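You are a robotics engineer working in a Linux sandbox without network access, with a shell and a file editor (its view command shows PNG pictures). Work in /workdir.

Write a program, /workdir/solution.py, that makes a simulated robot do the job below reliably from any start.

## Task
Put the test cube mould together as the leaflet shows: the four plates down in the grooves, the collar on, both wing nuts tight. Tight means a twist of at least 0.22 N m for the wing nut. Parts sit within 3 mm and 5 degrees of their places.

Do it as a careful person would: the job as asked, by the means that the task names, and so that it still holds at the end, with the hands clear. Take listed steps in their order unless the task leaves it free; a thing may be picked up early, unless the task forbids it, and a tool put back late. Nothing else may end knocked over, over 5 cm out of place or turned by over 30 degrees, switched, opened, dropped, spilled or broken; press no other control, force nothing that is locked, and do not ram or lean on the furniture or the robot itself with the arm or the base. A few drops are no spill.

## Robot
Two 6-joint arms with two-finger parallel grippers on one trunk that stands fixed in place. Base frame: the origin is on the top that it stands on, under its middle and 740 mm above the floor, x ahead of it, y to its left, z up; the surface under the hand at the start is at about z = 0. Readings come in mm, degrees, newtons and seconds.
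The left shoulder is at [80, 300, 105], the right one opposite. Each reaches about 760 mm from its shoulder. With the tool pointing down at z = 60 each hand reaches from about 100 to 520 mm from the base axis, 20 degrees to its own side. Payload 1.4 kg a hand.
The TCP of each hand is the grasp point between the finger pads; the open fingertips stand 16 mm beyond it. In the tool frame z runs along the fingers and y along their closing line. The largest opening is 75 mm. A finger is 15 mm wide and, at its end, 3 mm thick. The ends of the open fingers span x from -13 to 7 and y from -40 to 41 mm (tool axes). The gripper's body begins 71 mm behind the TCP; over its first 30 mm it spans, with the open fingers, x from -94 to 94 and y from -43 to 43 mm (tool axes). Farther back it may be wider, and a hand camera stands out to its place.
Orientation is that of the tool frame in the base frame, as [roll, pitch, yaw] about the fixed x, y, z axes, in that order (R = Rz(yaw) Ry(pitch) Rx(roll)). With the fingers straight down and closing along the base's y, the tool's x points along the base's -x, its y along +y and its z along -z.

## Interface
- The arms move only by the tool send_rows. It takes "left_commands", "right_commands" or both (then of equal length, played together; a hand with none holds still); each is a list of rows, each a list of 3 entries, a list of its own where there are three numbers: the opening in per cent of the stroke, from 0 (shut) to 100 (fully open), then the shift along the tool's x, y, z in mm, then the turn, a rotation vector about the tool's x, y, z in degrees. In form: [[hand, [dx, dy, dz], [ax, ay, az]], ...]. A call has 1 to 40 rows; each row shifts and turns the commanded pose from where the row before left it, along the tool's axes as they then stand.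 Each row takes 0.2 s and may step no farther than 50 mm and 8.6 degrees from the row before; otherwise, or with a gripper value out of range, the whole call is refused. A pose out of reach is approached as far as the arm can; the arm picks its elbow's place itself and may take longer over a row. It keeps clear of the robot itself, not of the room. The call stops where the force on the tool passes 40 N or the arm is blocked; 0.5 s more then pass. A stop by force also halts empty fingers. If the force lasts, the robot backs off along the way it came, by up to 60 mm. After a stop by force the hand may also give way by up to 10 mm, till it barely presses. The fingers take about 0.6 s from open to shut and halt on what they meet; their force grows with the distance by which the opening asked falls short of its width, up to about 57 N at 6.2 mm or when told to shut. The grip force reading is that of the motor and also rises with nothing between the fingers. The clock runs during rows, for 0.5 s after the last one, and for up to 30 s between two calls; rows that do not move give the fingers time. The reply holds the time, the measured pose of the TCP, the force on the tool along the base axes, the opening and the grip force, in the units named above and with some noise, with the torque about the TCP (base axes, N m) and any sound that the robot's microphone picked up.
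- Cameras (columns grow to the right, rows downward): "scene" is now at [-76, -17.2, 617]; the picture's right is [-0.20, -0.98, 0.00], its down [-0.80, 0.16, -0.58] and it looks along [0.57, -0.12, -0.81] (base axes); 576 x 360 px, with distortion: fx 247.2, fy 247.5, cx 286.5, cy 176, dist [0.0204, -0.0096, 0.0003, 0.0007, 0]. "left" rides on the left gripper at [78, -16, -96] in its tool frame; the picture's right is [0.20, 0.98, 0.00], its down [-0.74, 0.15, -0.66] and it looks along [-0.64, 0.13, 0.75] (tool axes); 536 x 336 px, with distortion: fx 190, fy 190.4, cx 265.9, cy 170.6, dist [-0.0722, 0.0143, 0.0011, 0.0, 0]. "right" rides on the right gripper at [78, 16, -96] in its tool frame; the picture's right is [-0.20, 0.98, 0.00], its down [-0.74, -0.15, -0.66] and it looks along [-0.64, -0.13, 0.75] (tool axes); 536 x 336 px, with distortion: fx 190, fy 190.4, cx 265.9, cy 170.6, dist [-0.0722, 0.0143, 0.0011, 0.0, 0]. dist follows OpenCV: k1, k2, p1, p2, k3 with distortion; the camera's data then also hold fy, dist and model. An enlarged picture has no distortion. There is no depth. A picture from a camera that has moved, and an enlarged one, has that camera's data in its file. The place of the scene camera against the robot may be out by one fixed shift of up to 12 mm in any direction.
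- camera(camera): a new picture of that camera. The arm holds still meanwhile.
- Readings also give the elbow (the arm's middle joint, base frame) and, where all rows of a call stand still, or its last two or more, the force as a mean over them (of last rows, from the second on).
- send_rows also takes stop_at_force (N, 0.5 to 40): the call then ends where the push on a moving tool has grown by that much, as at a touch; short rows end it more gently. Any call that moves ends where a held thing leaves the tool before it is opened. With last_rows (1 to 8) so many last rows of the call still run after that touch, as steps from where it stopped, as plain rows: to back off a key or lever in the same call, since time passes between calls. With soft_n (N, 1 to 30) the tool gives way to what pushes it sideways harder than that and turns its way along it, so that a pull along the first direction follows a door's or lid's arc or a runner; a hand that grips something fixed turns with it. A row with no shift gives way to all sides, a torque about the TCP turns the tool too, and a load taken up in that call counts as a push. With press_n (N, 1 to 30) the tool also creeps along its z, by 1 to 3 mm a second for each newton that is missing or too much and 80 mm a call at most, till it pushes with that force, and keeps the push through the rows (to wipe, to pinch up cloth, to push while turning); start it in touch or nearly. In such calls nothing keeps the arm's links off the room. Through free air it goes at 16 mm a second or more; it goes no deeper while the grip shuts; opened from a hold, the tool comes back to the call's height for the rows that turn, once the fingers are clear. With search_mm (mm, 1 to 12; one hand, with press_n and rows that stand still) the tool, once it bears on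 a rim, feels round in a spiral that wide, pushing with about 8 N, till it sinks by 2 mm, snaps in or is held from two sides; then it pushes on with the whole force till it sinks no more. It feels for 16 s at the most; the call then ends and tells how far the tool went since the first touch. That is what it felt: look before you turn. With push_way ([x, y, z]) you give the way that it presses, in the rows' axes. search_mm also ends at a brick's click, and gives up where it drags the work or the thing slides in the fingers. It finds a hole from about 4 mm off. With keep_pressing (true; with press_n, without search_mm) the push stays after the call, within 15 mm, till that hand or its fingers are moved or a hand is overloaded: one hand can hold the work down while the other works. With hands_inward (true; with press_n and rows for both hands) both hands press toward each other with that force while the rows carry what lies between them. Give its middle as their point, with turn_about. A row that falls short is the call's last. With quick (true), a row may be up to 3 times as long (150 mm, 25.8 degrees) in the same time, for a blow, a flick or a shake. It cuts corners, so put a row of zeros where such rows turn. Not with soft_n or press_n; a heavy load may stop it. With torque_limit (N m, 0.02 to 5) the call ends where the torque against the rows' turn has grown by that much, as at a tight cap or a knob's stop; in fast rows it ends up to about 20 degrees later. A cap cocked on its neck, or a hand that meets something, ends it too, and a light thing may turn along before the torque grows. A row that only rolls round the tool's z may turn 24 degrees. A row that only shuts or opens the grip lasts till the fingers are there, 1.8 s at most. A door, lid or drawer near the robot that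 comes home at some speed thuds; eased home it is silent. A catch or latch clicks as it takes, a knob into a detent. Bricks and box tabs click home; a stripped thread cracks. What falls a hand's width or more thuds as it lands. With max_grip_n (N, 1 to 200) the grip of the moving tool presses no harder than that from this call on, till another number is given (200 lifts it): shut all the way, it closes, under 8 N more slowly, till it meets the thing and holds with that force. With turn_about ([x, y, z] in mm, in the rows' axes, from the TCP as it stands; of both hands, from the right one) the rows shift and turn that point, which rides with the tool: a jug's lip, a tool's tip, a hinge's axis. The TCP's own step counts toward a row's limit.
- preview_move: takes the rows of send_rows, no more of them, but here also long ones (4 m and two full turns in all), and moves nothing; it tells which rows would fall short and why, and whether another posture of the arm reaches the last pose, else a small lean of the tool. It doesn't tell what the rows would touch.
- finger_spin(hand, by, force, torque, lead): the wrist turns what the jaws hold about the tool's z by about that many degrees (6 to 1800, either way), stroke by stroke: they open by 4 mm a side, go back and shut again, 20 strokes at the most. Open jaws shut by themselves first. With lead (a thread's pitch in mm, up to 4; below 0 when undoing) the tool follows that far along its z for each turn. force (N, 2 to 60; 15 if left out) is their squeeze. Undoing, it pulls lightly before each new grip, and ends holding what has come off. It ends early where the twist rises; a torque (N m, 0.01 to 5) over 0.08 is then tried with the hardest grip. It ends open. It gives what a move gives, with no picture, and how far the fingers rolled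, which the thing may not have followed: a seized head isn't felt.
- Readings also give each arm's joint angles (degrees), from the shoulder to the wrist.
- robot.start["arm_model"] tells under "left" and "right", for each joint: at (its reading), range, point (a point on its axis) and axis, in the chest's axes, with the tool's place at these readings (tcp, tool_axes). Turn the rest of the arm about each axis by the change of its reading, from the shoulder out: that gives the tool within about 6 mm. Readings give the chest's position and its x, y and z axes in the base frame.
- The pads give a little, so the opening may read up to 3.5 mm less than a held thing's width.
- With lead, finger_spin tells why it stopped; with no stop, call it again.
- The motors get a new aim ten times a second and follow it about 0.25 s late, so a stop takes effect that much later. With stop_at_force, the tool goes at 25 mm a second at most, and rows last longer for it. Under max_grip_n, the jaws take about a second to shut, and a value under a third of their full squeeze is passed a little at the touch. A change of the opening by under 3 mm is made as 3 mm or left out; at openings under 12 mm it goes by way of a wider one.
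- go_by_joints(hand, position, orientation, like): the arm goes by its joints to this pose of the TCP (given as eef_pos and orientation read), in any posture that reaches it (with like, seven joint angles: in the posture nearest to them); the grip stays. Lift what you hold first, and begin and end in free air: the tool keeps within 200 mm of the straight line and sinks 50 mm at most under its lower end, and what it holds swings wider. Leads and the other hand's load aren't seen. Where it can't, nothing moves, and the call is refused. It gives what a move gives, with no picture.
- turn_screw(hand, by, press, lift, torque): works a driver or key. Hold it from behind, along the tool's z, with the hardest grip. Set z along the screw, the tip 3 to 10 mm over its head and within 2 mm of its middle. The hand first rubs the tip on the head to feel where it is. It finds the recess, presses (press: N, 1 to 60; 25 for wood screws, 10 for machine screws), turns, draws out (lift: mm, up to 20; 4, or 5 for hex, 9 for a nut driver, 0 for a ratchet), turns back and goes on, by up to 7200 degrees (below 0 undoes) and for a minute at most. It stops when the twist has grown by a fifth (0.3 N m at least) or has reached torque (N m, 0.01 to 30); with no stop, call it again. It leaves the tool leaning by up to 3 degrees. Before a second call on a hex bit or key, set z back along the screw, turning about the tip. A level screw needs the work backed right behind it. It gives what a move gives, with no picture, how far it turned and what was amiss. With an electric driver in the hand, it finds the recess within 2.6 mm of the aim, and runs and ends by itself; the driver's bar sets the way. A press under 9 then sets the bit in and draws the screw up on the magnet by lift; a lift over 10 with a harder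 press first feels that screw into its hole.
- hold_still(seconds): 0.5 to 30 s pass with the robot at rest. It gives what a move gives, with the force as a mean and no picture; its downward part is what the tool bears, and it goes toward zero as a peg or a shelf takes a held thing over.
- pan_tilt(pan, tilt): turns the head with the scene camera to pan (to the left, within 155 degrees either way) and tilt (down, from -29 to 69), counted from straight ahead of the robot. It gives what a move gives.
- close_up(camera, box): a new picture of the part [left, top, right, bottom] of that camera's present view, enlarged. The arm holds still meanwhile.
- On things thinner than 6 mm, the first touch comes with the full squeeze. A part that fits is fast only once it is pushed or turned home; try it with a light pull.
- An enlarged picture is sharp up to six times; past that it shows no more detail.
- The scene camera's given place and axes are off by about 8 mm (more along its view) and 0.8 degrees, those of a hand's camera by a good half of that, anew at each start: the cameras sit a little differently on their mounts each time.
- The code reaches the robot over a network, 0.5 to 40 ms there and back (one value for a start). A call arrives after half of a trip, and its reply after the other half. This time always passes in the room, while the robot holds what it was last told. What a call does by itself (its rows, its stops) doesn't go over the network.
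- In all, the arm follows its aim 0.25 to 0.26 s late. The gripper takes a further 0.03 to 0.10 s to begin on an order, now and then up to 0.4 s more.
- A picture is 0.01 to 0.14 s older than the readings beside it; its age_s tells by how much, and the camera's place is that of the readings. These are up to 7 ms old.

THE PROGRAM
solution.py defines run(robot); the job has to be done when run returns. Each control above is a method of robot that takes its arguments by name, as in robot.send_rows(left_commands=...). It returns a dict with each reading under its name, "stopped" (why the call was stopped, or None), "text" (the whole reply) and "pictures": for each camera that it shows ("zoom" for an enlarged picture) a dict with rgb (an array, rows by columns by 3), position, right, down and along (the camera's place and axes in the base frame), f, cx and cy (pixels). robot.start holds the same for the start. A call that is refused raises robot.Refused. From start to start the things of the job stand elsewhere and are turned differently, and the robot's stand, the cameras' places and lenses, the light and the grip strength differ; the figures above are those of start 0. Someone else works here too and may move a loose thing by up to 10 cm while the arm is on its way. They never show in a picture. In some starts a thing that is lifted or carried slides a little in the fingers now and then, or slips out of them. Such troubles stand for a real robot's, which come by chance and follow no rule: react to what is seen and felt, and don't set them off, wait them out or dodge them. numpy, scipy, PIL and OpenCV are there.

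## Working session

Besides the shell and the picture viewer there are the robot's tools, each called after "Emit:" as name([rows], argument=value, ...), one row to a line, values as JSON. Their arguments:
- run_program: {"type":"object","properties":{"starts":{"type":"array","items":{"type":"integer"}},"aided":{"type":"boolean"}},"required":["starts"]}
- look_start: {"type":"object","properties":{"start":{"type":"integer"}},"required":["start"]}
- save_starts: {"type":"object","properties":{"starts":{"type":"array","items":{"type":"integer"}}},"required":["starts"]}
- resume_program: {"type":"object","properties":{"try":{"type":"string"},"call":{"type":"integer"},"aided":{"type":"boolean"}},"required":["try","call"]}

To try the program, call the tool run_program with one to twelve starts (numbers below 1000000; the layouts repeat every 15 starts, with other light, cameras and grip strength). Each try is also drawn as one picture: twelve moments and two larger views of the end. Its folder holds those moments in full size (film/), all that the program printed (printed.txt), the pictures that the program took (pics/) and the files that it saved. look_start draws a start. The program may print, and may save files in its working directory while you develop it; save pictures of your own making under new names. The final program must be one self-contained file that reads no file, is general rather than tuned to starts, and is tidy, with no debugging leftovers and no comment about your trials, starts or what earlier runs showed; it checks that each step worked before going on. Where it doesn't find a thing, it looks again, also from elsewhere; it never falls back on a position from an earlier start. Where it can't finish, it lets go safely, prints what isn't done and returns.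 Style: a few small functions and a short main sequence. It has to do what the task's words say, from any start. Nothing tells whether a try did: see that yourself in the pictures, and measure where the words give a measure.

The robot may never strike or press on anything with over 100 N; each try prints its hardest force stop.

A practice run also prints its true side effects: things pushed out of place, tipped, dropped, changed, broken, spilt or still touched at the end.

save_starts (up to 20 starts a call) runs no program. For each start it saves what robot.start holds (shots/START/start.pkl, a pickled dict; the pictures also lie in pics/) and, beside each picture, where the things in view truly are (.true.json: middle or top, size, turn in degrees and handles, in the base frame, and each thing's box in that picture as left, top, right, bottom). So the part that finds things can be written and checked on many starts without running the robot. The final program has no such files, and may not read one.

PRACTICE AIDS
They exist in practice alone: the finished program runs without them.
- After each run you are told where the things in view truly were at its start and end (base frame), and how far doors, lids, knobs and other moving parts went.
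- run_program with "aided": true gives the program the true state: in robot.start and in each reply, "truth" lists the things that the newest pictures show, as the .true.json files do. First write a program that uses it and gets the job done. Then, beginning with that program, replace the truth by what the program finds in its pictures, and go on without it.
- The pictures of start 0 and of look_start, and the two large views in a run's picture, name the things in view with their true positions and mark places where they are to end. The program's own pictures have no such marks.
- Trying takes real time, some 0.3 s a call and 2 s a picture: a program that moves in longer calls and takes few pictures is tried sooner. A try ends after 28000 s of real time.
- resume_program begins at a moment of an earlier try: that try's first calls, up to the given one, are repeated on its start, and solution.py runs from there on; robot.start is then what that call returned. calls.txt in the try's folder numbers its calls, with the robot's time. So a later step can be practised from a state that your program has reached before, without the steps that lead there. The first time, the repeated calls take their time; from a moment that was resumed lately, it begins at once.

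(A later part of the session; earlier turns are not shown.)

```bash
cd /workdir && cat exp/debug.py exp/res.py exp/feas.py exp/load.py exp/sub.py; cat tmp/opt.py; cat over.sh show.sh
```

```text
# ---------------------------------------------------------------- DEBUG LAYER (practice only)
import time as _time, pickle as _pickle, os as _os, traceback as _tb, io as _io, builtins as _bi
np.set_printoptions(precision=1, suppress=True, linewidth=200)
_LOG = open('dbg.txt', 'w'); _N = [0]; _CALLS = [0]; _T = [0.]
_os.makedirs('fits', exist_ok=True); _os.makedirs('states', exist_ok=True)
def dbg(*a):
    _bi.print(f'[{_CALLS[0]} t{_T[0]:.0f}]', *a, file=_LOG, flush=True)
def print(*a):
    dbg('PRINT', *a)
    if not str(a[0]).startswith('Once'): _bi.print(*a)
def fmt(T):
    r = Rotation.from_matrix(T[:3, :3]).as_euler('xyz', degrees=True)
    return f'({T[0,3]:.1f},{T[1,3]:.1f},{T[2,3]:.1f}|{r[0]:.1f},{r[1]:.1f},{r[2]:.1f})'
def draw(view, shape, T, others, im=None, colour=(255, 0, 255)):
    if im is None: im = cv2.resize(view.rgb, None, fx=2, fy=2, interpolation=cv2.INTER_CUBIC)
    for u, v in view.project(apply(T, shape.points[seen_edges(view, shape, T, others)])) * 2 + .5:
        cv2.circle(im, (int(u * 8), int(v * 8)), 6, colour, -1, cv2.LINE_AA, 3)
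    return im
_best_fit = best_fit; _LASTVIEW = [None, None]
def best_fit(view, shape, others, guesses, spread, *a, **k):
    t0 = _time.time(); fit = _best_fit(view, shape, others, guesses, spread, *a, **k); _N[0] += 1
    name = next((kind.name for kind in KINDS if kind.shape is shape), 'mould' if len(shape.solids) > 7 else 'jaws')
    dbg(f'fit#{_N[0]} {name} sc={fit.score:.2f} su={fit.surprise:.0f} {fmt(fit.T)} d={getattr(fit, "drift", None)} sig={np.sqrt(np.diag(spread))} {_time.time()-t0:.1f}s')
    _pickle.dump(dict(views=[dict(rgb=cv2.imencode('.jpg', v.rgb, [1, 95, cv2.IMWRITE_JPEG_SAMPLING_FACTOR, cv2.IMWRITE_JPEG_SAMPLING_FACTOR_444])[1], f=v.f, cx=v.centre[0], cy=v.centre[1], T=v.T, own=[(s.solids, T) for s, T in v.own]) for v in [view]],
                      shape=([np.float32(s) for s in shape.solids], shape.rims, name), others=[([np.float32(x) for x in s.solids], T) for s, T in others], guesses=guesses, spread=spread, a=a, k=k, T=fit.T), open(f'fits/{_N[0]:03d}.pkl', 'wb'))
    return fit
def _wrap(cls, name, show):
    f = getattr(cls, name)
    def g(self, *a, **k):
        r = f(self, *a, **k)
        s = show(self, r, *a, **k)
        if s: dbg(s)
        return r
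    setattr(cls, name, g)
_wrap(Arm, 'find_fingers', lambda s, r: f'fingers {s.hand} {r} {s.mount_error}')
_wrap(Arm, 'swing', lambda s, r, c: f'swing {s.hand} n={len(c)} to {c[-1]} miss {s.posture() - c[-1]}')
_wrap(Arm, 'settle', lambda s, r, T, *a, **k: f'settle {s.hand} {fmt(T)} miss {difference(s.tool(), T, apply(T, TOUCH))}')
_wrap(Arm, 'line', lambda s, r, T, *a, **k: f'  line {s.hand} {k or ""} miss {difference(s.tool(), T, apply(T, TOUCH))} F={np.array(_LAST[0].get(s.hand + "_ft_force"))} w={s.width} {s.stopped or ""}')
_wrap(Arm, 'grip', lambda s, r, o: f'grip {s.hand} {o} -> {s.width} force {_LAST[0].get(s.hand + "_gripper_force")}')
_wrap(Bench, 'candidates', lambda s, r, arm, view, kind, *a: f'cand {kind.name} ' + ' '.join(fmt(T) for T in r[:4]) if r else '')
_wrap(Bench, 'survey', lambda s, r: 'SURVEY ' + ' '.join(f'{t.kind.name}{t.middle.round()}' for t in s.things))
def _show(a):
    return fmt(a) if isinstance(a, np.ndarray) and a.shape == (4, 4) else a.hand if isinstance(a, Arm) else f'{a.kind.name}{fmt(a.T)}' if isinstance(a, Thing) else \
        next((f'g{k.grasps.index(a)}' for k in KINDS if a in k.grasps), 'g?') if isinstance(a, Grasp) else f'{a:.1f}' if isinstance(a, float) else getattr(a, '__name__', '')
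_next_move = next_move
def next_move(*a):
    t0 = _time.time(); r = _next_move(*a); dbg('PLAN', *map(_show, r), f'{_time.time()-t0:.1f}s'); return r
def _trace(name):
    f = globals()[name]
    def g(*a, **k):
        dbg(name.upper(), *map(_show, a)); t0 = _time.time(); r = f(*a, **k)
        if name in ('hunt', 'inspect', 'face', 'rummage'): dbg(name, 'gives', f'{r[0].score:.2f} {fmt(r[0].T)}' if isinstance(r, tuple) else _show(r), f'{_time.time()-t0:.1f}s')
        return r
    g.__name__ = name; globals()[name] = g
for _n in ('hunt', 'release', 'put_away'): _trace(_n)
_traces = traces
def traces(*a): r = _traces(*a); dbg('traces', a[1].hand, *[c[0, :2].round() for c in r][:12]); return r
_verdict = Inquest.verdict
def verdict(self, twin):
    t0 = _time.time(); r = _verdict(self, twin); _N[0] += 1
    dbg(f'VERDICT#{_N[0]} at {self.centres[0]} merit {r[0]:.2f} score {r[1].score:.2f} {fmt(r[1].T)} mid {apply(r[1].T, self.shape.middle)} {_time.time()-t0:.1f}s')
    _pickle.dump(dict(views=[dict(rgb=cv2.imencode('.jpg', v.rgb, [1, 95, cv2.IMWRITE_JPEG_SAMPLING_FACTOR, cv2.IMWRITE_JPEG_SAMPLING_FACTOR_444])[1], f=v.f, cx=v.centre[0], cy=v.centre[1], T=v.T, own=[(s.solids, T) for s, T in v.own], like=np.int8(t.likeness * 100)) for t in self.testimonies for v in [t.view]],
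                      shape=([], [], next(k.name for k in KINDS if k.shape is self.shape)), others=[([np.float32(x) for x in s.solids], T) for s, T in self.others], centres=self.centres, T=r[1].T), open(f'fits/{_N[0]:03d}.pkl', 'wb'))
    return r
Inquest.verdict = verdict
_corner_first = corner_first
def corner_first(arm, fitting, seat):
    f = arm.follow
    def g(q, **k):
        if len(q) < 70 or not SPLIT: return f(q, **k)
        tr = []
        for a, b in zip(SPLIT, SPLIT[1:]):
            r = f(q[a:b], rest=0, **k); tr.append(np.r_[six(held_against(arm, seat)), np.array(_LAST[0].get(arm.hand + '_ft_force')) @ seat[:3, :3]])
        dbg('corner trace\n', np.array(tr)); return r
    arm.follow = g
    try: _corner_first(arm, fitting, seat)
    finally: del arm.follow
    dbg('CORNER', six(held_against(arm, seat)) - (0, 0, fitting.entry, 0, 0, 0))
SPLIT = (0, 40, 78)
_Trouble_init = Trouble.__init__
def _ti(self, *a): dbg('TROUBLE', *a); _Trouble_init(self, *a)
Trouble.__init__ = _ti
_look_at_held = look_at_held
def look_at_held(bench, arm, *a, **k):
    h = arm.hold; r = _look_at_held(bench, arm, *a, **k); dbg('held moved', difference(arm.hold, h, TOUCH), 'w', arm.width); return r
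def six(P): return np.r_[P[:3, 3], rotvec(P)]
_work_down = work_down
def work_down(arm, fitting, seat, until):
    f = arm.follow; tr = []
    def show(): tr.append(six(held_against(arm, seat)) - (0, 0, fitting.entry, 0, 0, 0))
    def g(*a, **k): r = f(*a, **k); show(); return r
    show(); arm.follow = g
    try: r = _work_down(arm, fitting, seat, until)
    finally: del arm.follow
    dbg(f'WORK {fitting.kind.name} to {until} {r} z={np.array(tr)[:, 2]} first={tr[0]} last={tr[-1]}'); return r
_sight = sight
def sight(bench, arm, place):
    r = _sight(bench, arm, place); dbg('SIGHT', six(held_against(arm, r)), 'ekf', six(held_against(arm, bench.mould.T @ place))); return r
_correct_depth = correct_depth
def correct_depth(arm, seat, height):
    _correct_depth(arm, seat, height); dbg('DEPTH', six(held_against(arm, seat)))
_look_at_nut = look_at_nut
def look_at_nut(bench, arm, nut):
    p = nut.place; _look_at_nut(bench, arm, nut); dbg(f'NUT {p[0, 3]:.0f} gap {p[2, 3] - 78:.2f} off', six(inv(bench.mould.T @ p) @ nut.T), _TRUTH[0])
_screw = screw
def screw(arm, T, angle, step, limit):
    tw = lambda: _LAST[0].get(arm.hand + '_ft_torque'); t = tw(); z = arm.tool()[2, 3]; r = _screw(arm, T, angle, step, limit)
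    dbg(f'SCREW {arm.hand} {fmt(T)} want {angle} step {step} -> {r[0]:.1f} {r[1]} twist {t} -> {tw()} dz {arm.tool()[2, 3] - z:.1f} w {arm.width} F={np.array(_LAST[0].get(arm.hand + "_ft_force"))}'); return r
_notches = notches
def notches(*a): r = _notches(*a); dbg(f'notch {r:.2f}'); return r
_OBS = []
_absorb = Estimate.absorb
def absorb(self, arm, thing, fit):
    _OBS.append(dict(n=_N[0], hand=arm.hand, read=arm.read_pose, mount=pose(arm.mount_error) @ arm.mount, eye=arm.eye(), T=fit.T, info=fit.information, kind=thing.kind.name, id=id(thing), cal=arm.calibration.copy(),
                     about=apply(fit.T, thing.shape.middle), score=fit.score, held=arm.held and arm.held.kind.name, way=arm.way))
    _pickle.dump(_OBS, open('obs.pkl', 'wb')); _absorb(self, arm, thing, fit)
Estimate.absorb = absorb
TIME_CAP = 4200; _LAST = [{}]; _TRUTH = ['']
class _Robot:
    def __init__(self, robot): self._r, self.start, self.Refused = robot, robot.start, robot.Refused
    def __getattr__(self, name):
        def call(**k):
            _CALLS[0] += 1
            if _T[0] > TIME_CAP: raise RuntimeError('time cap')
            try: r = getattr(self._r, name)(**k)
            except self.Refused as e:
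                dbg('REFUSED', name, e); raise
            if r.get('truth'): _TRUTH[0] = [(t['name'][:4], t['centre'][2], t['yaw']) for t in r['truth'] if ('nut' in t['name'] or 'collar' in t['name']) and t['centre'][2] > 30]
            if 'time' in r: _T[0] = r['time']; _LAST[0] = r
            if r.get('stopped'): dbg('STOPPED', name, r['stopped'])
            extra = [l for l in r['text'].split('\n') if l and not l.startswith(('time:', 'left_', 'right_', 'chest', 'head')) and 'joints allow' not in l and l != r.get('stopped')]
            if name != 'close_up' and extra: dbg('   text:', name, ' | '.join(extra)[:300])
            return r
        return call
_Bench_init = Bench.__init__; _B = []
def _init(self, robot): _B.append(self); _Bench_init(self, robot)
Bench.__init__ = _init
# ---- saved states, for resume_program
def _named():
    d = {c.__name__: c for c in (Arm, Bench, Thing, Estimate, Shape)}
    for kind in KINDS:
        d['kind' + kind.name] = kind; d['shape' + kind.name] = kind.shape
        d.update({f'grasp{kind.name}{i}': g for i, g in enumerate(kind.grasps)})
    return d
class _P(_pickle.Pickler):
    def persistent_id(self, o):
        if isinstance(o, _Robot): return 'robot'
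        if callable(o) and getattr(o, '__name__', '') == 'g': return 'robot'
        if isinstance(o, np.ndarray) and o.dtype == np.uint8 and o.ndim == 3: return ('rgb', o.shape)
        return self.ids.get(id(o))
class _U(_pickle.Unpickler):
    def persistent_load(self, k): return np.zeros(k[1], np.uint8) if isinstance(k, tuple) else self.names[k]
def _save(bench, name, seats, tag=''):
    with open(f'states/{_CALLS[0]:04d}_{name}{len(seats)}{tag}.pkl', 'wb') as f:
        p = _P(f); p.ids = {id(v): k for k, v in _named().items()}; p.dump((bench, name, seats, _N[0], _CALLS[0]))
_fill, _tighten = fill, tighten
def fill(bench, fitting, seats):
    _save(bench, fitting.kind.name, seats)
    n = len(seats); r = _fill(bench, fitting, seats)
    if len(seats) < n: dbg('HOME', fitting.kind.name)
    return r
def tighten(bench):
    _save(bench, 'tighten', []); return _tighten(bench)
_recover = recover
def recover(bench):
    if bench.lost or any(a.slipped for a in bench.arms): _save(bench, _STAGE[0], _STAGE[1], 'R')
    _recover(bench)
_persist = persist; _STAGE = ['', []]
def persist(bench, step, *a):
    _STAGE[:] = (a[0].kind.name, a[1]) if a else ('tighten', []); _persist(bench, step, *a)
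def _resume(robot, path):
    u = _U(open(path(robot), 'rb')); u.names = dict(_named(), robot=robot)
    bench, name, left, _N[0], _CALLS[0] = u.load(); _B.append(bench)
    if 'built' not in bench.__dict__:
        upto = [f.kind.name for f in FITTINGS].index(name)
        bench.built = [('metal', POSTS, np.eye(4))] + [(f.kind.colour, f.kind.shape, s) for k, f in enumerate(FITTINGS[:min(upto + 1, 3)]) for s in f.seats
                                                       if k < upto or not any(np.allclose(s, l) for l in left)]
    for a in bench.arms:
        for k, v in dict(in_step=True, slipped=None, angles=inverse(a.hand, a.read_pose)).items(): a.__dict__.setdefault(k, v)
        a.read(a.read_pose)
    for t in bench.things + bench.lost + [a.held for a in bench.arms if a.held]:
        for k, v in Thing(t.kind).__dict__.items(): t.__dict__.setdefault(k, v)
        if np.shape(t.tries) != (2, len(t.kind.grasps)): t.tries = Thing(t.kind).tries
    if '_prepare' in globals(): _prepare(robot, bench)
    names = [f.kind.name for f in FITTINGS] + ['tighten']
    try:
        for fitting in FITTINGS[names.index(name):]:
            persist(bench, fill, fitting, left if fitting.kind.name == name else list(fitting.seats))
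            if fitting.kind.name in globals().get('STOP_AFTER', ()): raise Trouble('end of test')
        persist(bench, tighten); print('done')
    except Trouble as t: print('Giving up:', t)
    clear_hands(bench)
_run = run
def run(robot):
    t0 = _time.time()
    try: _resume(_Robot(robot), RESUME) if 'RESUME' in globals() else _run(_Robot(robot))
    except Exception:
        dbg(_tb.format_exc()); _bi.print(_tb.format_exc().split('\n')[-2])
    for t in _B[0].things: dbg('thing', t.kind.name, t.middle, fmt(t.T))
    for a in _B[0].arms: dbg('cal', a.hand, a.calibration, 'gap', a.friction * 10)
    dbg(f'real {_time.time()-t0:.0f}s')
# resume cases, keyed on the robot's time: state file, kind lost, its place before, where it fell
CASES = {293: ('025_start5/states/0100_side1.pkl', 'side', (442, 669), (274, 288)),
         420: ('025_start11/states/0156_plate4.pkl', 'plate', (238, -120), (400, 0)),
         }
def _prepare(robot, bench):
    for a in bench.arms:
        a.take(robot.start); a.aim, a.in_step = a.read_pose, False; a.opening = a.width
    _, name, was, fell = _case(robot)
    if name:
        t = min((t for t in bench.things if t.kind.name == name), key=lambda t: norm(t.middle[:2] - was))
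        t.T = shift(*(fell - t.middle[:2])) @ t.T; bench.lose(t); t.tries[0, 0] = 1e-3
def _case(robot): return CASES[min(CASES, key=lambda t: abs(t - robot.start['time']))]
RESUME = lambda robot: '/workdir/runs/' + _case(robot)[0]
exec(open('exp/load.py').read())
def upgrade(b):
    b.__dict__.setdefault('built',[('metal',POSTS,np.eye(4))])
    for t in b.things+b.lost:
        if np.shape(t.tries)!=(2,len(t.kind.grasps)): t.tries=Thing(t.kind).tries
    return b
def simulate(b,todo=None):
    "ideal execution of the planner's moves"
    out=[]
    for fitting,seats in todo or [(f,list(f.seats)) for f in FITTINGS]:
        for step in range(24):
            if not seats: break
            cost,move,*a=next_move(b,fitting,seats)
            if move is pick:
                arm,t,g=a; t.tries[b.arms.index(arm),t.kind.grasps.index(g)]+=1; b.drop(t); arm.held,arm.grasp,arm.hold=t,g,inv(g.T)
                tl=t.level@g.T
                out.append(f'{t.kind.name}:{arm.hand[0]}g{t.kind.grasps.index(g)}/{np.degrees(np.arccos(-tl[2,2].clip(-1,1))):.0f}°[{cost:.0f}]')
            elif move is insert:
                arm,_,place=a; t=arm.held; arm.held=None; k=int(np.argmin([norm(s[:3,3]-place[:3,3]) for s in seats]))
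                if fitting.kind is NUT: t.place=seats.pop(k); t.T=b.mould.T@place; b.things.append(t)
                else: b.build_in(t,seats.pop(k))
                out.append(f'in[{cost:.0f}]')
            elif move is set_down:
                arm,T=a; t=arm.held; arm.held=None; t.T=settled(t,T); b.things.append(t); out.append(f'DOWN{np.degrees(np.arccos(T[2,2].clip(-1,1))):.0f}')
            elif move is hand_over:
                arm,T,g=a; o=b.other(arm); o.held,o.grasp,o.hold=arm.held,g,inv(g.T); arm.held=None; out.append(f'HANDOVER{fmt(T)}')
            elif move is drag:
                t,onward=a
                (tools,moves),obstacles=drags(b,t),b.obstacles(t)
                costs=np.array([sum(posture_costs(arm,T,0,obstacles,25) for T in (tools,moves@tools)) for arm in b.arms])
                good=np.argsort(costs.min(0))[:200]
                costs=costs[:,good]+(hold_costs(b,t,moves[good]@t.level)+onward[:,None]).min(0)+norm(moves[good,:3,3],axis=1)/60
                h,k=np.unravel_index(costs.argmin(),costs.shape)
                out.append(f'DRAG {t.kind.name} {moves[good[k]][:2,3].round()} n={np.isfinite(costs).sum()} [{costs.min():.0f}]')
                if np.isinf(costs.min()): return out+['FAIL']
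                t.T=moves[good[k]]@t.T
            else: return out+['FAIL '+move.__name__]
    return out
if __name__=='__main__' and len(sys.argv)>1:
  for s in sys.argv[1:]:
    t0=time.time(); b=upgrade(loadstate(f'025_start{s}/states/*_side2.pkl' if '/' not in s else s))
    print(s,' '.join(simulate(b)),f'{time.time()-t0:.0f}s',flush=True)
from dev import *
import glob,time,sys,os
for f in sorted(glob.glob('/workdir/src/p[1-9]_*.py'))+['/workdir/exp/layouts.py']: exec(open(f).read())
np.set_printoptions(precision=2,suppress=True,linewidth=200)
def fmt(T):
    r = Rotation.from_matrix(T[:3, :3]).as_euler('xyz', degrees=True)
    return f'({T[0,3]:.1f},{T[1,3]:.1f},{T[2,3]:.1f}|{r[0]:.1f},{r[1]:.1f},{r[2]:.1f})'
def loadfit(run,n):
    d=pickle.load(open(f'/workdir/runs/{run}/fits/{n:03d}.pkl','rb'))
    mk=lambda L:[(Shape(s,spacing=99),T) for s,T in L]
    d['likes']=[v.get('like') for v in d['views']]
    d['views']=[View(dict(v,rgb=cv2.imdecode(v['rgb'],1)),v['T'],mk(v['own'])) for v in d['views']]
    d['others']=mk(d['others']); name=d['shape'][2]; d['name']=name
    d['shape']=next((k.shape for k in KINDS if k.name==name),None) or Shape(*d['shape'][:2])
    return d
def draw(view, shape, T, others=[], im=None, colour=(255, 0, 255)):
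    if im is None: im = cv2.resize(view.rgb, None, fx=2, fy=2, interpolation=cv2.INTER_CUBIC)
    for u, v in view.project(apply(T, shape.points[seen_edges(view, shape, T, others)])) * 2 + .5:
        cv2.circle(im, (int(u * 8), int(v * 8)), 6, colour, -1, cv2.LINE_AA, 3)
    return im
def loadstate(path):
    d = {c.__name__: c for c in (Arm, Bench, Thing, Estimate, Shape)}
    for kind in KINDS:
        d['kind' + kind.name] = kind; d['shape' + kind.name] = kind.shape
        d.update({f'grasp{kind.name}{i}': g for i, g in enumerate(kind.grasps)})
    d['robot']=None
    class U(pickle.Unpickler):
        def persistent_load(self, k): return np.zeros(k[1], np.uint8) if isinstance(k, tuple) else d.get(k)
    b=U(open(sorted(glob.glob('/workdir/runs/'+path))[0],'rb')).load()[0]
    for t in b.things+b.lost:
        for k, v in Thing(t.kind).__dict__.items(): t.__dict__.setdefault(k, v)
    return b
def sub(f,a,b,n=1):
    f='/workdir/'+f if '/' in f else __import__('glob').glob(f'/workdir/src/{f}_*.py')[0]
    s=open(f).read(); assert s.count(a)>=1,(f,a); assert n==0 or s.count(a)==n,(f,a,s.count(a)); open(f,'w').write(s.replace(a,b))
def cut(f,a,b,new):
    "replace from a up to (not including) b"
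    f='/workdir/'+f if '/' in f else __import__('glob').glob(f'/workdir/src/{f}_*.py')[0]
    s=open(f).read(); i=s.index(a); j=s.index(b,i+1) if b else len(s); open(f,'w').write(s[:i]+new+s[j:])
TIME_CAP=3300
#!/bin/bash
# over.sh RUNPREFIX : troubles and homes per start
for d in /workdir/runs/$1_start*; do echo "== $(basename $d) $(grep real $d/dbg.txt | tail -1)"; grep -E "PRINT|HOME|Traceback" $d/dbg.txt | sed -E 's/ t[0-9]+\]/]/; s/PRINT Once more: //; s/HOME /+/' | cut -c1-70 | tr '\n' ' '; echo; done
#!/bin/bash
# show.sh RUN FROMCALL TOCALL [grep -v pattern]
awk -v a=$2 -v b=$3 '{n=substr($1,2)+0} /^\[/ && n>=a && n<=b' /workdir/runs/$1/dbg.txt | grep -Ev " cand |\] thing |${4:-zzzz}" | sed -E 's/ sig=\[[^]]*\]//; s/ [0-9.]+s$//; s/  +/ /g; s/\[ /[/g; s/ \]/]/g' | cut -c1-170
```

```bash
cd /workdir && cat src/p1_geometry.py; ./over.sh 028
```

```text
"""Puts the test cube mould together: sides, cross plates, collar, wing nuts.

The hand cameras find every part by fitting its known shape to the edges in close-ups. Each
sighting also refines the arms' calibration. Lengths are in mm, angles in degrees, and poses
are 4 x 4 matrices in the base frame unless their name says otherwise.
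"""
from contextlib import suppress
from copy import copy
from functools import cached_property, lru_cache
from itertools import product

import cv2
import numpy as np
from scipy.optimize import linear_sum_assignment
from scipy.sparse.csgraph import dijkstra
from scipy.spatial import Delaunay
from scipy.spatial.distance import cdist
from scipy.spatial.transform import Rotation


class Trouble(Exception):
    """A step did not work out."""


# ---------------------------------------------------------------- geometry

def pose(position=(0, 0, 0), rotation=np.eye(3)):
    T = np.eye(4)
    T[:3, :3], T[:3, 3] = rotation, position
    return T


def shift(x=0, y=0, z=0):
    return pose((x, y, z))


def turn(x=0, y=0, z=0):
    """The pose turned by a rotation vector."""
    return pose(rotation=cv2.Rodrigues(np.radians([x, y, z], dtype=float))[0])


def rotvec(T):
    return np.degrees(Rotation.from_matrix(T[:3, :3]).as_rotvec())


def apply(T, points):
    return np.asarray(points, float) @ np.swapaxes(T[..., :3, :3], -1, -2) + (T[..., None, :3, 3] if T.ndim > 2 else T[:3, 3])


def nudge(T, step, about):
    """T shifted by step[:3] and turned by step[3:] about a point."""
    return pose(about + step[:3]) @ turn(*step[3:]) @ pose(-about) @ T


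def difference(A, B, about):
    """The step with which nudge takes B to A."""
    D = A @ inv(B)
    return np.r_[apply(D, about) - about, rotvec(D)]


def aligned(T, way, goal, about):
    """T turned about a point by the least turn that takes one direction to another."""
    across = np.cross(way, goal)
    return nudge(T, np.r_[0, 0, 0, unit(across) * np.degrees(np.arctan2(norm(across), np.dot(way, goal)))], about)


def levelled(T, about):
    """T turned about a point so that its steepest axis stands exactly upright."""
    axis = T[:3, np.abs(T[2, :3]).argmax()]
    return aligned(T, axis, (0, 0, np.sign(axis[2])), about)


def drawn_back(T, by):
    """One tool pose or many, moved upward by so much, but not along the line on which the fingers close."""
    closing, T = T[..., :3, 1], T.copy()
    T[..., :3, 3] += np.asarray(by)[..., None] * unit((0, 0, 1) - closing * closing[..., 2:])
    return T


def poses(positions, rotations):
    T = np.tile(np.eye(4), (len(rotations), 1, 1))
    T[:, :3, :3], T[:, :3, 3] = rotations.as_matrix(), positions
    return T


def facing_anywhere(chance, count):
    return Rotation.from_euler('z', chance.uniform(0, 2 * np.pi, (count, 1)))


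def spread_of(sigmas, T=np.eye(4)):
    """The covariance of a step whose six parts have these uncertainties along the axes of T."""
    axes = np.kron(np.eye(2), T[:3, :3])
    return axes @ np.diag(np.square(sigmas)) @ axes.T


def spread_along(way):
    """The covariance of a shift that is uncertain by this vector alone."""
    return np.pad(np.outer(way, way), (0, 3))


def unit(v):
    return v / (norm(v, axis=-1, keepdims=True) + 1e-12)


inv, norm = np.linalg.inv, np.linalg.norm


# ---------------------------------------------------------------- kinematics

MIRROR = {'left': 1, 'right': -1}
LOW = np.array([-148., -88, 2, -88, 2, -118])
HIGH = np.array([173., 118, 175, 88, 178, 118])
JOINT_AXIS = (2, 1, 1, 1, 0, 2)
JOINT_ZERO = np.array([0, 0, 90, 90, 90, 0])
JOINT_PLACE = ((0, 0, 0), (20, 0, 0), (0, 0, 264), (245, 0, 60), (0, 0, -73.9), (0, 0, 0))
TOOL = shift(-44, 0, -166.35) @ turn(y=180)


def joint_signs(hand):
    s = MIRROR[hand]
    return np.array([-s, 1, 1, 1, s, s])


def links(hand, q, height=0):
    """The frames of the six links and of the tool, for one posture or many."""
    angles = np.radians((q - JOINT_ZERO) * joint_signs(hand))
    frames = [shift(60, 300 * MIRROR[hand], 105 + height)]
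    for j, axis in enumerate(JOINT_AXIS):
        T = np.tile(pose(JOINT_PLACE[j]), q.shape[:-1] + (1, 1))
        a, b = (axis + 1) % 3, (axis + 2) % 3
        T[..., a, a] = T[..., b, b] = np.cos(angles[..., j])
        T[..., b, a], T[..., a, b] = np.sin(angles[..., j]), -np.sin(angles[..., j])
        frames.append(frames[-1] @ T)
    return frames[1:] + [frames[-1] @ TOOL]


def forward(hand, q):
    return links(hand, q)[-1]


def inverse(hand, T):
    """The posture for one tool pose or many; NaN where it is too far off."""
    W = shift(-60, -300 * MIRROR[hand], -105) @ T @ inv(TOOL)
    swing = np.arctan2(W[..., 1, 3], W[..., 0, 3])
    c, s = np.cos(swing)[..., None], np.sin(swing)[..., None]
    ahead, across = c * W[..., 0, :] + s * W[..., 1, :], c * W[..., 1, :] - s * W[..., 0, :]
    pitch = np.arctan2(ahead[..., 2], W[..., 2, 2])
    r, z = ahead[..., 3] - 20 + 73.9 * np.sin(pitch), W[..., 2, 3] + 73.9 * np.cos(pitch)
    upper, fore = 264, np.hypot(245, 60)
    with np.errstate(invalid='ignore'):
        bend = np.arccos((r**2 + z**2 - upper**2 - fore**2) / (2 * upper * fore))
    shoulder = np.arctan2(r, z) - np.arctan2(fore * np.sin(bend), upper + fore * np.cos(bend))
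    elbow = bend - np.arctan2(245, 60)
    roll, spin = -np.arcsin(np.clip(across[..., 2], -1, 1)), np.arctan2(across[..., 0], across[..., 1])
    angles = np.stack([swing, shoulder, elbow, pitch - shoulder - elbow, roll, spin], -1)
    return np.degrees(angles) * joint_signs(hand) + JOINT_ZERO


== 028_start30 [644 t1846] real 2325s
[81] +side [133] +side [164] +plate [190] +plate [254] +plate [307] +plate [341] +collar [521] +nut [526] the right arm fell short of its aim [533] the nut is not where it was [557] the right arm fell short of its aim [593] the right arm fell short of its aim [602] the right arm fell short of its aim [608] the right arm fell short of its aim [615] the right arm fell short of its aim [621] the right arm fell short of its aim [627] the right arm fell short of its aim [635] the right arm fell short of its aim [641] the right arm fell short of its aim [641] PRINT Giving up: too much has gone wrong. Not done: 1 x nut, tig 
== 028_start31 [853 t2183] real 2805s
[65] +side [95] +side [123] +plate [151] +plate [180] +plate [192] the plate slipped out of the fingers [284] +plate [315] +collar [492] the nut was not caught [560] +nut [573] the nut slipped out of the fingers [596] the nut was not caught [634] the left arm fell short of its aim [637] the left arm was stopped on its way [777] +nut [851] PRINT The mould is together and both nuts are tight. 
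== 028_start32 [724 t1669] real 2111s
[72] +side [102] +side [132] +plate [161] +plate [190] +plate [217] +plate [221] the collar is not where it was [267] +collar [434] +nut [567] the nut was not caught [645] +nut [722] PRINT The mould is together and both nuts are tight. 
== 028_start33 [872 t2236] real 2880s
[64] +side [94] +side [124] +plate [168] +plate [199] +plate [294] +plate [328] +collar [336] the nut was not caught [356] the nut was not caught [393] the left hand met something [588] +nut [595] the nut is not where it was [625] the left arm fell short of its aim [638] the nut slipped out of the fingers [803] +nut [870] PRINT The mould is together and both nuts are tight. 
== 028_start34 [1049 t3302] real 4537s
[57] +side [72] the side slipped out of the fingers [93] +side [119] +plate [159] +plate [169] the plate slipped out of the fingers [255] the plate was not caught [472] the plate does not go in [579] the plate does not go in [683] the plate does not go in [783] the plate does not go in [889] the plate does not go in [993] the plate does not go in [1049] Traceback (most recent call last): 
== 028_start36 [831 t2223] real 2718s
[69] +side [97] +side [124] +plate [152] +plate [183] +plate [211] +plate [294] no way found to move the collar [306] no way found to move the collar [370] +collar [559] +nut [733] +nut [829] PRINT The mould is together and both nuts are tight. 
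== 028_start37 [1001 t2319] real 2900s
[59] +side [92] +side [157] +plate [184] +plate [244] +plate [294] +plate [326] +collar [449] the nut was not caught [531] +nut [577] the nut was not caught [865] +nut [875] the nut was not caught [885] the nut was not caught [895] the nut was not caught [905] the nut was not caught [915] the nut was not caught [999] PRINT The mould is together and both nuts are tight. 
== 028_start38 [141 t418] real 881s
[116] +side [130] the left arm finds no free way [130] the left arm finds no free way [130] the left arm finds no free way [130] the left arm finds no free way [130] the left arm finds no free way [130] the left arm finds no free way [130] the left arm finds no free way [130] the left arm finds no free way [130] the left arm finds no free way [130] the left arm finds no free way [130] the left arm finds no free way [130] PRINT Giving up: too much has gone wrong. Not done: 1 x side, 4  
== 028_start39 [379 t1093] real 1573s
[75] +side [126] +side [153] +plate [167] the plate slipped out of the fingers [247] +plate [279] +plate [340] +plate [369] +collar [376] the left arm fell short of its aim [378] PRINT Giving up: it found no way there; nothing moved. Not done: [379] Traceback (most recent call last): 
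== 028_start40 [947 t2186] real 2677s
[87] +side [118] +side [146] +plate [174] +plate [201] +plate [240] +plate [293] +collar [458] +nut [857] +nut [946] PRINT The mould is together and both nuts are tight. 
== 028_start42 [764 t1918] real 2415s
[76] +side [108] +side [137] +plate [163] +plate [190] +plate [241] +plate [273] +collar [288] the nut was not caught [474] +nut [525] the nut was not caught [676] +nut [762] PRINT The mould is together and both nuts are tight. 
== 028_start44 [475 t1171] real 1644s
[77] +side [104] +side [136] +plate [165] +plate [193] +plate [222] +plate [254] +collar [462] +nut [475] no place found to set the nut down [475] no place found to set the nut down [475] no place found to set the nut down [475] no place found to set the nut down [475] no place found to set the nut down [475] no place found to set the nut down [475] no place found to set the nut down [475] no place found to set the nut down [475] no place found to set the nut down [475] no place found to set the nut down [475] no place found to set the nut down [475] PRINT Giving up: too much has gone wrong. Not done: 1 x nut, tig [475] PRINT The hands may not be clear: no place found to set the nut  
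```

```bash
cd /workdir && ./show.sh 028_start37 866 897 'fit#|swing' | head -50; echo; ./show.sh 028_start33 328 400 'fit#|swing|traces|VERDICT' | head -70
```

```text
[866 t2075] grip right 34 -> 33.8 force 0.0
[869 t2082] NUT 120 gap 0.20 off [0.2 0.1 0.5 0.3 -0. -0.] 
[870 t2085] line right {'stop_at_force': 25} miss [1.3 -0.2 -0.1 0.1 -0.5 -0.] F=[7.8 3.5 0.7] w=33.8 
[871 t2086] line right miss [5.7 2.3 -0.2 0.4 -1.2 0.1] F=[-9. -4.4 -5.7] w=33.8 
[872 t2087] line right miss [-0.1 -0.3 -1.7 -0. -0.1 0.1] F=[8.1 3.5 0.3] w=33.8 
[872 t2087] settle right (482.5,-105.0,120.1|179.8,13.1,-113.9) miss [-0.1 -0.3 -1.7 -0. -0.1 0.1]
[873 t2089] line right {'stop_at_force': 22} miss [-10.7 -5. 1.1 -1.3 2.9 0.2] F=[7.9 3. 2.5] w=33.8 
[874 t2090] grip right 34 -> 33.8 force 0.1
[875 t2092] TROUBLE the nut was not caught
[875 t2092] PRINT Once more: the nut was not caught
[876 t2094] grip right 34 -> 33.8 force 0.0
[879 t2097] NUT 120 gap 0.20 off [0.2 0.6 0.6 0.3 0. -0.1] 
[880 t2099] line right {'stop_at_force': 25} miss [5.7 2.6 0.2 0.8 -1.1 -0.1] F=[6.3 3.4 1.5] w=33.8 
[881 t2100] line right miss [5.1 2.3 0.2 0.7 -1.1 -0.2] F=[6.7 2.9 0.2] w=33.8 
[882 t2101] line right miss [7.2 3.5 1.3 0.7 -1.7 -0.1] F=[-4.5 -1.7 -2.8] w=33.8 
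[882 t2101] settle right (482.6,-105.0,120.1|179.8,13.1,-114.0) miss [7.2 3.5 1.3 0.7 -1.7 -0.1]
[883 t2104] line right {'stop_at_force': 22} miss [-26.6 -12.8 -1.1 -3.2 6.2 -0.1] F=[8.9 4.3 1.9] w=33.8 
[884 t2105] grip right 34 -> 33.8 force 0.1
[885 t2107] TROUBLE the nut was not caught
[885 t2107] PRINT Once more: the nut was not caught
[886 t2108] grip right 34 -> 33.8 force 0.0
[889 t2110] NUT 120 gap 0.20 off [0.3 0.7 1.1 0.2 -0.1 -8.8] 
[890 t2112] line right {'stop_at_force': 25} miss [1. 1.4 -0.4 0.1 -0. 0.6] F=[-4.9 -1.4 -4.2] w=33.8 
[891 t2113] line right miss [-1.5 -1.5 -1.7 -0.5 0.5 0.1] F=[6.2 4.1 1.6] w=33.8 
[892 t2114] line right miss [-5.2 -3.1 -1. -0.7 1. -0.1] F=[6.7 3.4 1.3] w=33.8 
[892 t2114] settle right (482.4,-104.9,120.1|179.8,13.0,-122.8) miss [-5.2 -3.1 -1. -0.7 1. -0.1]
[893 t2116] line right {'stop_at_force': 22} miss [-29.6 -14.2 2.7 -3.3 6.8 -0.1] F=[9.1 3.9 3.] w=33.8 
[894 t2118] grip right 34 -> 33.8 force 0.1
[895 t2120] TROUBLE the nut was not caught
[895 t2120] PRINT Once more: the nut was not caught
[896 t2121] grip right 34 -> 33.8 force 0.0

[328 t917] HOME collar
[328 t917] PLAN 2.5 pick left nut(201.4,328.4,7.5|88.8,-0.8,86.9) g27
[329 t921] grip left 52 -> 52.1 force 0.0
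[332 t932] line left {'stop_at_force': 25} miss [-1.8 2.1 2.8 0.2 0.5 0.2] F=[-0.1 -0.2 2.3] w=52.1 
[333 t933] line left miss [-0.5 0.9 0. 0. 0.3 0.1] F=[1.3 0.9 0.8] w=52.1 
[333 t933] settle left (226.0,326.7,34.2|180.0,-36.5,177.2) miss [-0.5 0.9 0. 0. 0.3 0.1]
[334 t934] line left {'stop_at_force': 22} miss [-1.7 0. 4.1 0. 0.4 -0.1] F=[3.2 0. 9.3] w=52.1 
[335 t936] grip left 52 -> 52.1 force 0.1
[336 t938] TROUBLE the nut was not caught
[336 t938] PRINT Once more: the nut was not caught
[336 t938] HUNT nut(200.7,327.9,7.0|88.5,-0.7,87.2)
[348 t960] hunt gives 
[348 t960] PLAN 3.0 pick left nut(198.8,327.6,9.0|-90.0,0.0,-91.2) g6
[349 t971] grip left 52 -> 52.1 force 0.1
[352 t980] line left {'stop_at_force': 25} miss [-2.3 -1.2 0.4 0.1 0.3 -0.2] F=[-0.4 -0.2 2.3] w=52.1 
[353 t981] line left miss [-0.4 0.2 -0.5 -0.2 0.2 0.2] F=[-0.6 -0.9 0.9] w=52.1 
[353 t981] settle left (223.3,326.3,33.3|180.0,-36.4,178.0) miss [-0.4 0.2 -0.5 -0.2 0.2 0.2]
[354 t982] line left {'stop_at_force': 22} miss [-2.1 -0.2 5.2 -0.2 0.8 0.] F=[5.7 -1.1 10.5] w=51.9 
[355 t983] grip left 52 -> 51.9 force 0.0
[356 t986] TROUBLE the nut was not caught
[356 t986] PRINT Once more: the nut was not caught
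[356 t986] HUNT nut(198.0,327.2,6.0|-88.4,0.4,-92.0)
[370 t1019] hunt gives 
[370 t1019] PLAN 4.8 pick left nut(199.3,326.2,8.0|-90.0,-0.0,-91.6) g5
[371 t1029] grip left 52 -> 52.1 force 0.1
[374 t1038] line left {'stop_at_force': 25} miss [-1.2 -0.6 -0.2 -0.1 0.3 0.1] F=[1.1 -0.1 0.3] w=52.1 
[375 t1039] line left miss [-0.3 -0.4 -0.4 -0.1 -0.1 0.2] F=[0.4 0.6 -0.8] w=52.1 
[375 t1039] settle left (222.0,326.5,36.2|-180.0,-23.3,178.4) miss [-0.3 -0.4 -0.4 -0.1 -0.1 0.2]
[376 t1041] line left {'stop_at_force': 22} miss [-1.1 -0.4 3. -0.1 -0.2 0.2] F=[0.2 -1.2 5.9] w=51.9 
[377 t1042] line left miss [-0.8 -0.4 2.6 -0.1 -0. 0.2] F=[-1. -0.6 4.4] w=52.1 
[378 t1043] line left miss [-1. -0.4 2.3 -0.1 0.2 0.2] F=[2.3 -0.9 9.4] w=51.9 
[378 t1043] settle left (222.0,326.5,18.2|-180.0,-23.3,178.4) miss [-1. -0.4 2.3 -0.1 0.2 0.2]
[379 t1045] line left miss [-2.6 -0.6 5.3 -0.2 1.1 0.2] F=[11.5 0.4 24.5] w=51.9 
[380 t1047] grip left 0 -> 37.8 force 52.0
[382 t1049] held moved [2.6 0.4 1.4 -0. -2.7 -0.] w 37.8
[382 t1049] PLAN 0.0 insert left (120.0,0.0,85.5|0.0,0.0,-165.0)
[388 t1070] held moved [0. 0.3 0. 0.1 1.5 -0.4] w 37.8
[389 t1072] line left miss [-0.9 0.7 -0.6 0.5 -0.2 -0.2] F=[0.9 -1.3 1.3] w=37.8 
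[390 t1073] line left miss [0.7 -2.2 0.9 -0.7 -0.2 0.1] F=[-1.2 0. -2.1] w=37.8 
[391 t1074] line left miss [0.7 -0.3 0.6 -0.3 -0.1 0.] F=[-0.1 -2. 0.6] w=37.8 
[391 t1074] settle left (190.2,205.3,114.9|178.8,61.3,-177.0) miss [0.7 -0.3 0.6 -0.3 -0.1 0.]
[392 t1074] held moved [0. 0. 0.1 -0. 0.4 -0.] w 37.8
[392 t1074] SIGHT [0.5 4.1 3.6 -1.1 -0.8 -0.2] ekf [0.4 0.7 7. -0.3 -0.3 0.]
[393 t1077] STOPPED send_rows stopped in row 3 (left hand): the force on the tool passed its limit at 40 N (the readings are from after the stop); the commanded pose is n
[393 t1077] text: send_rows stops so far: 1, the hardest at 40 N
[393 t1077] line left miss [1.1 0.5 -0.5 0.3 0.4 -0.2] F=[-2.4 -1.1 1.3] w=37.8 stopped in row 3 (left hand): the force on the tool passed its limit at 40 N (the readings
[393 t1077] TROUBLE the left hand met something
[393 t1077] PRINT Once more: the left hand met something
[393 t1077] PLAN 0.3 insert left (120.0,0.0,85.5|0.0,0.0,-165.0)
[394 t1081] text: send_rows stops so far: 1, the hardest at 40 N
[396 t1081] held moved [1. -0.3 -3.2 0.2 -15. -1.] w 37.8
[397 t1084] text: send_rows stops so far: 1, the hardest at 40 N
[397 t1084] line left miss [4.1 -3.1 3.3 -0.2 -1.3 -0.9] F=[-0.5 0.6 -1.4] w=37.8 
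[398 t1085] text: send_rows stops so far: 1, the hardest at 40 N
[398 t1085] line left miss [0.9 0.2 1.2 0.4 0.1 -0.7] F=[-0.6 -0.1 -1.9] w=37.8 
[399 t1086] text: send_rows stops so far: 1, the hardest at 40 N
[399 t1086] line left miss [-0.1 0.4 -0.4 0.3 0.4 0.1] F=[2. 1.7 0.4] w=37.8 
[399 t1086] settle left (195.1,205.9,115.7|177.9,46.7,-178.0) miss [-0.1 0.4 -0.4 0.3 0.4 0.1]
[400 t1086] held moved [0.2 -0.1 -0.2 0.3 0.5 -0.8] w 37.8
[400 t1086] SIGHT [0.2 1.8 5.8 -1. -1.3 0.3] ekf [0.5 -0.8 6.4 -0.9 -0.7 0.4]
```

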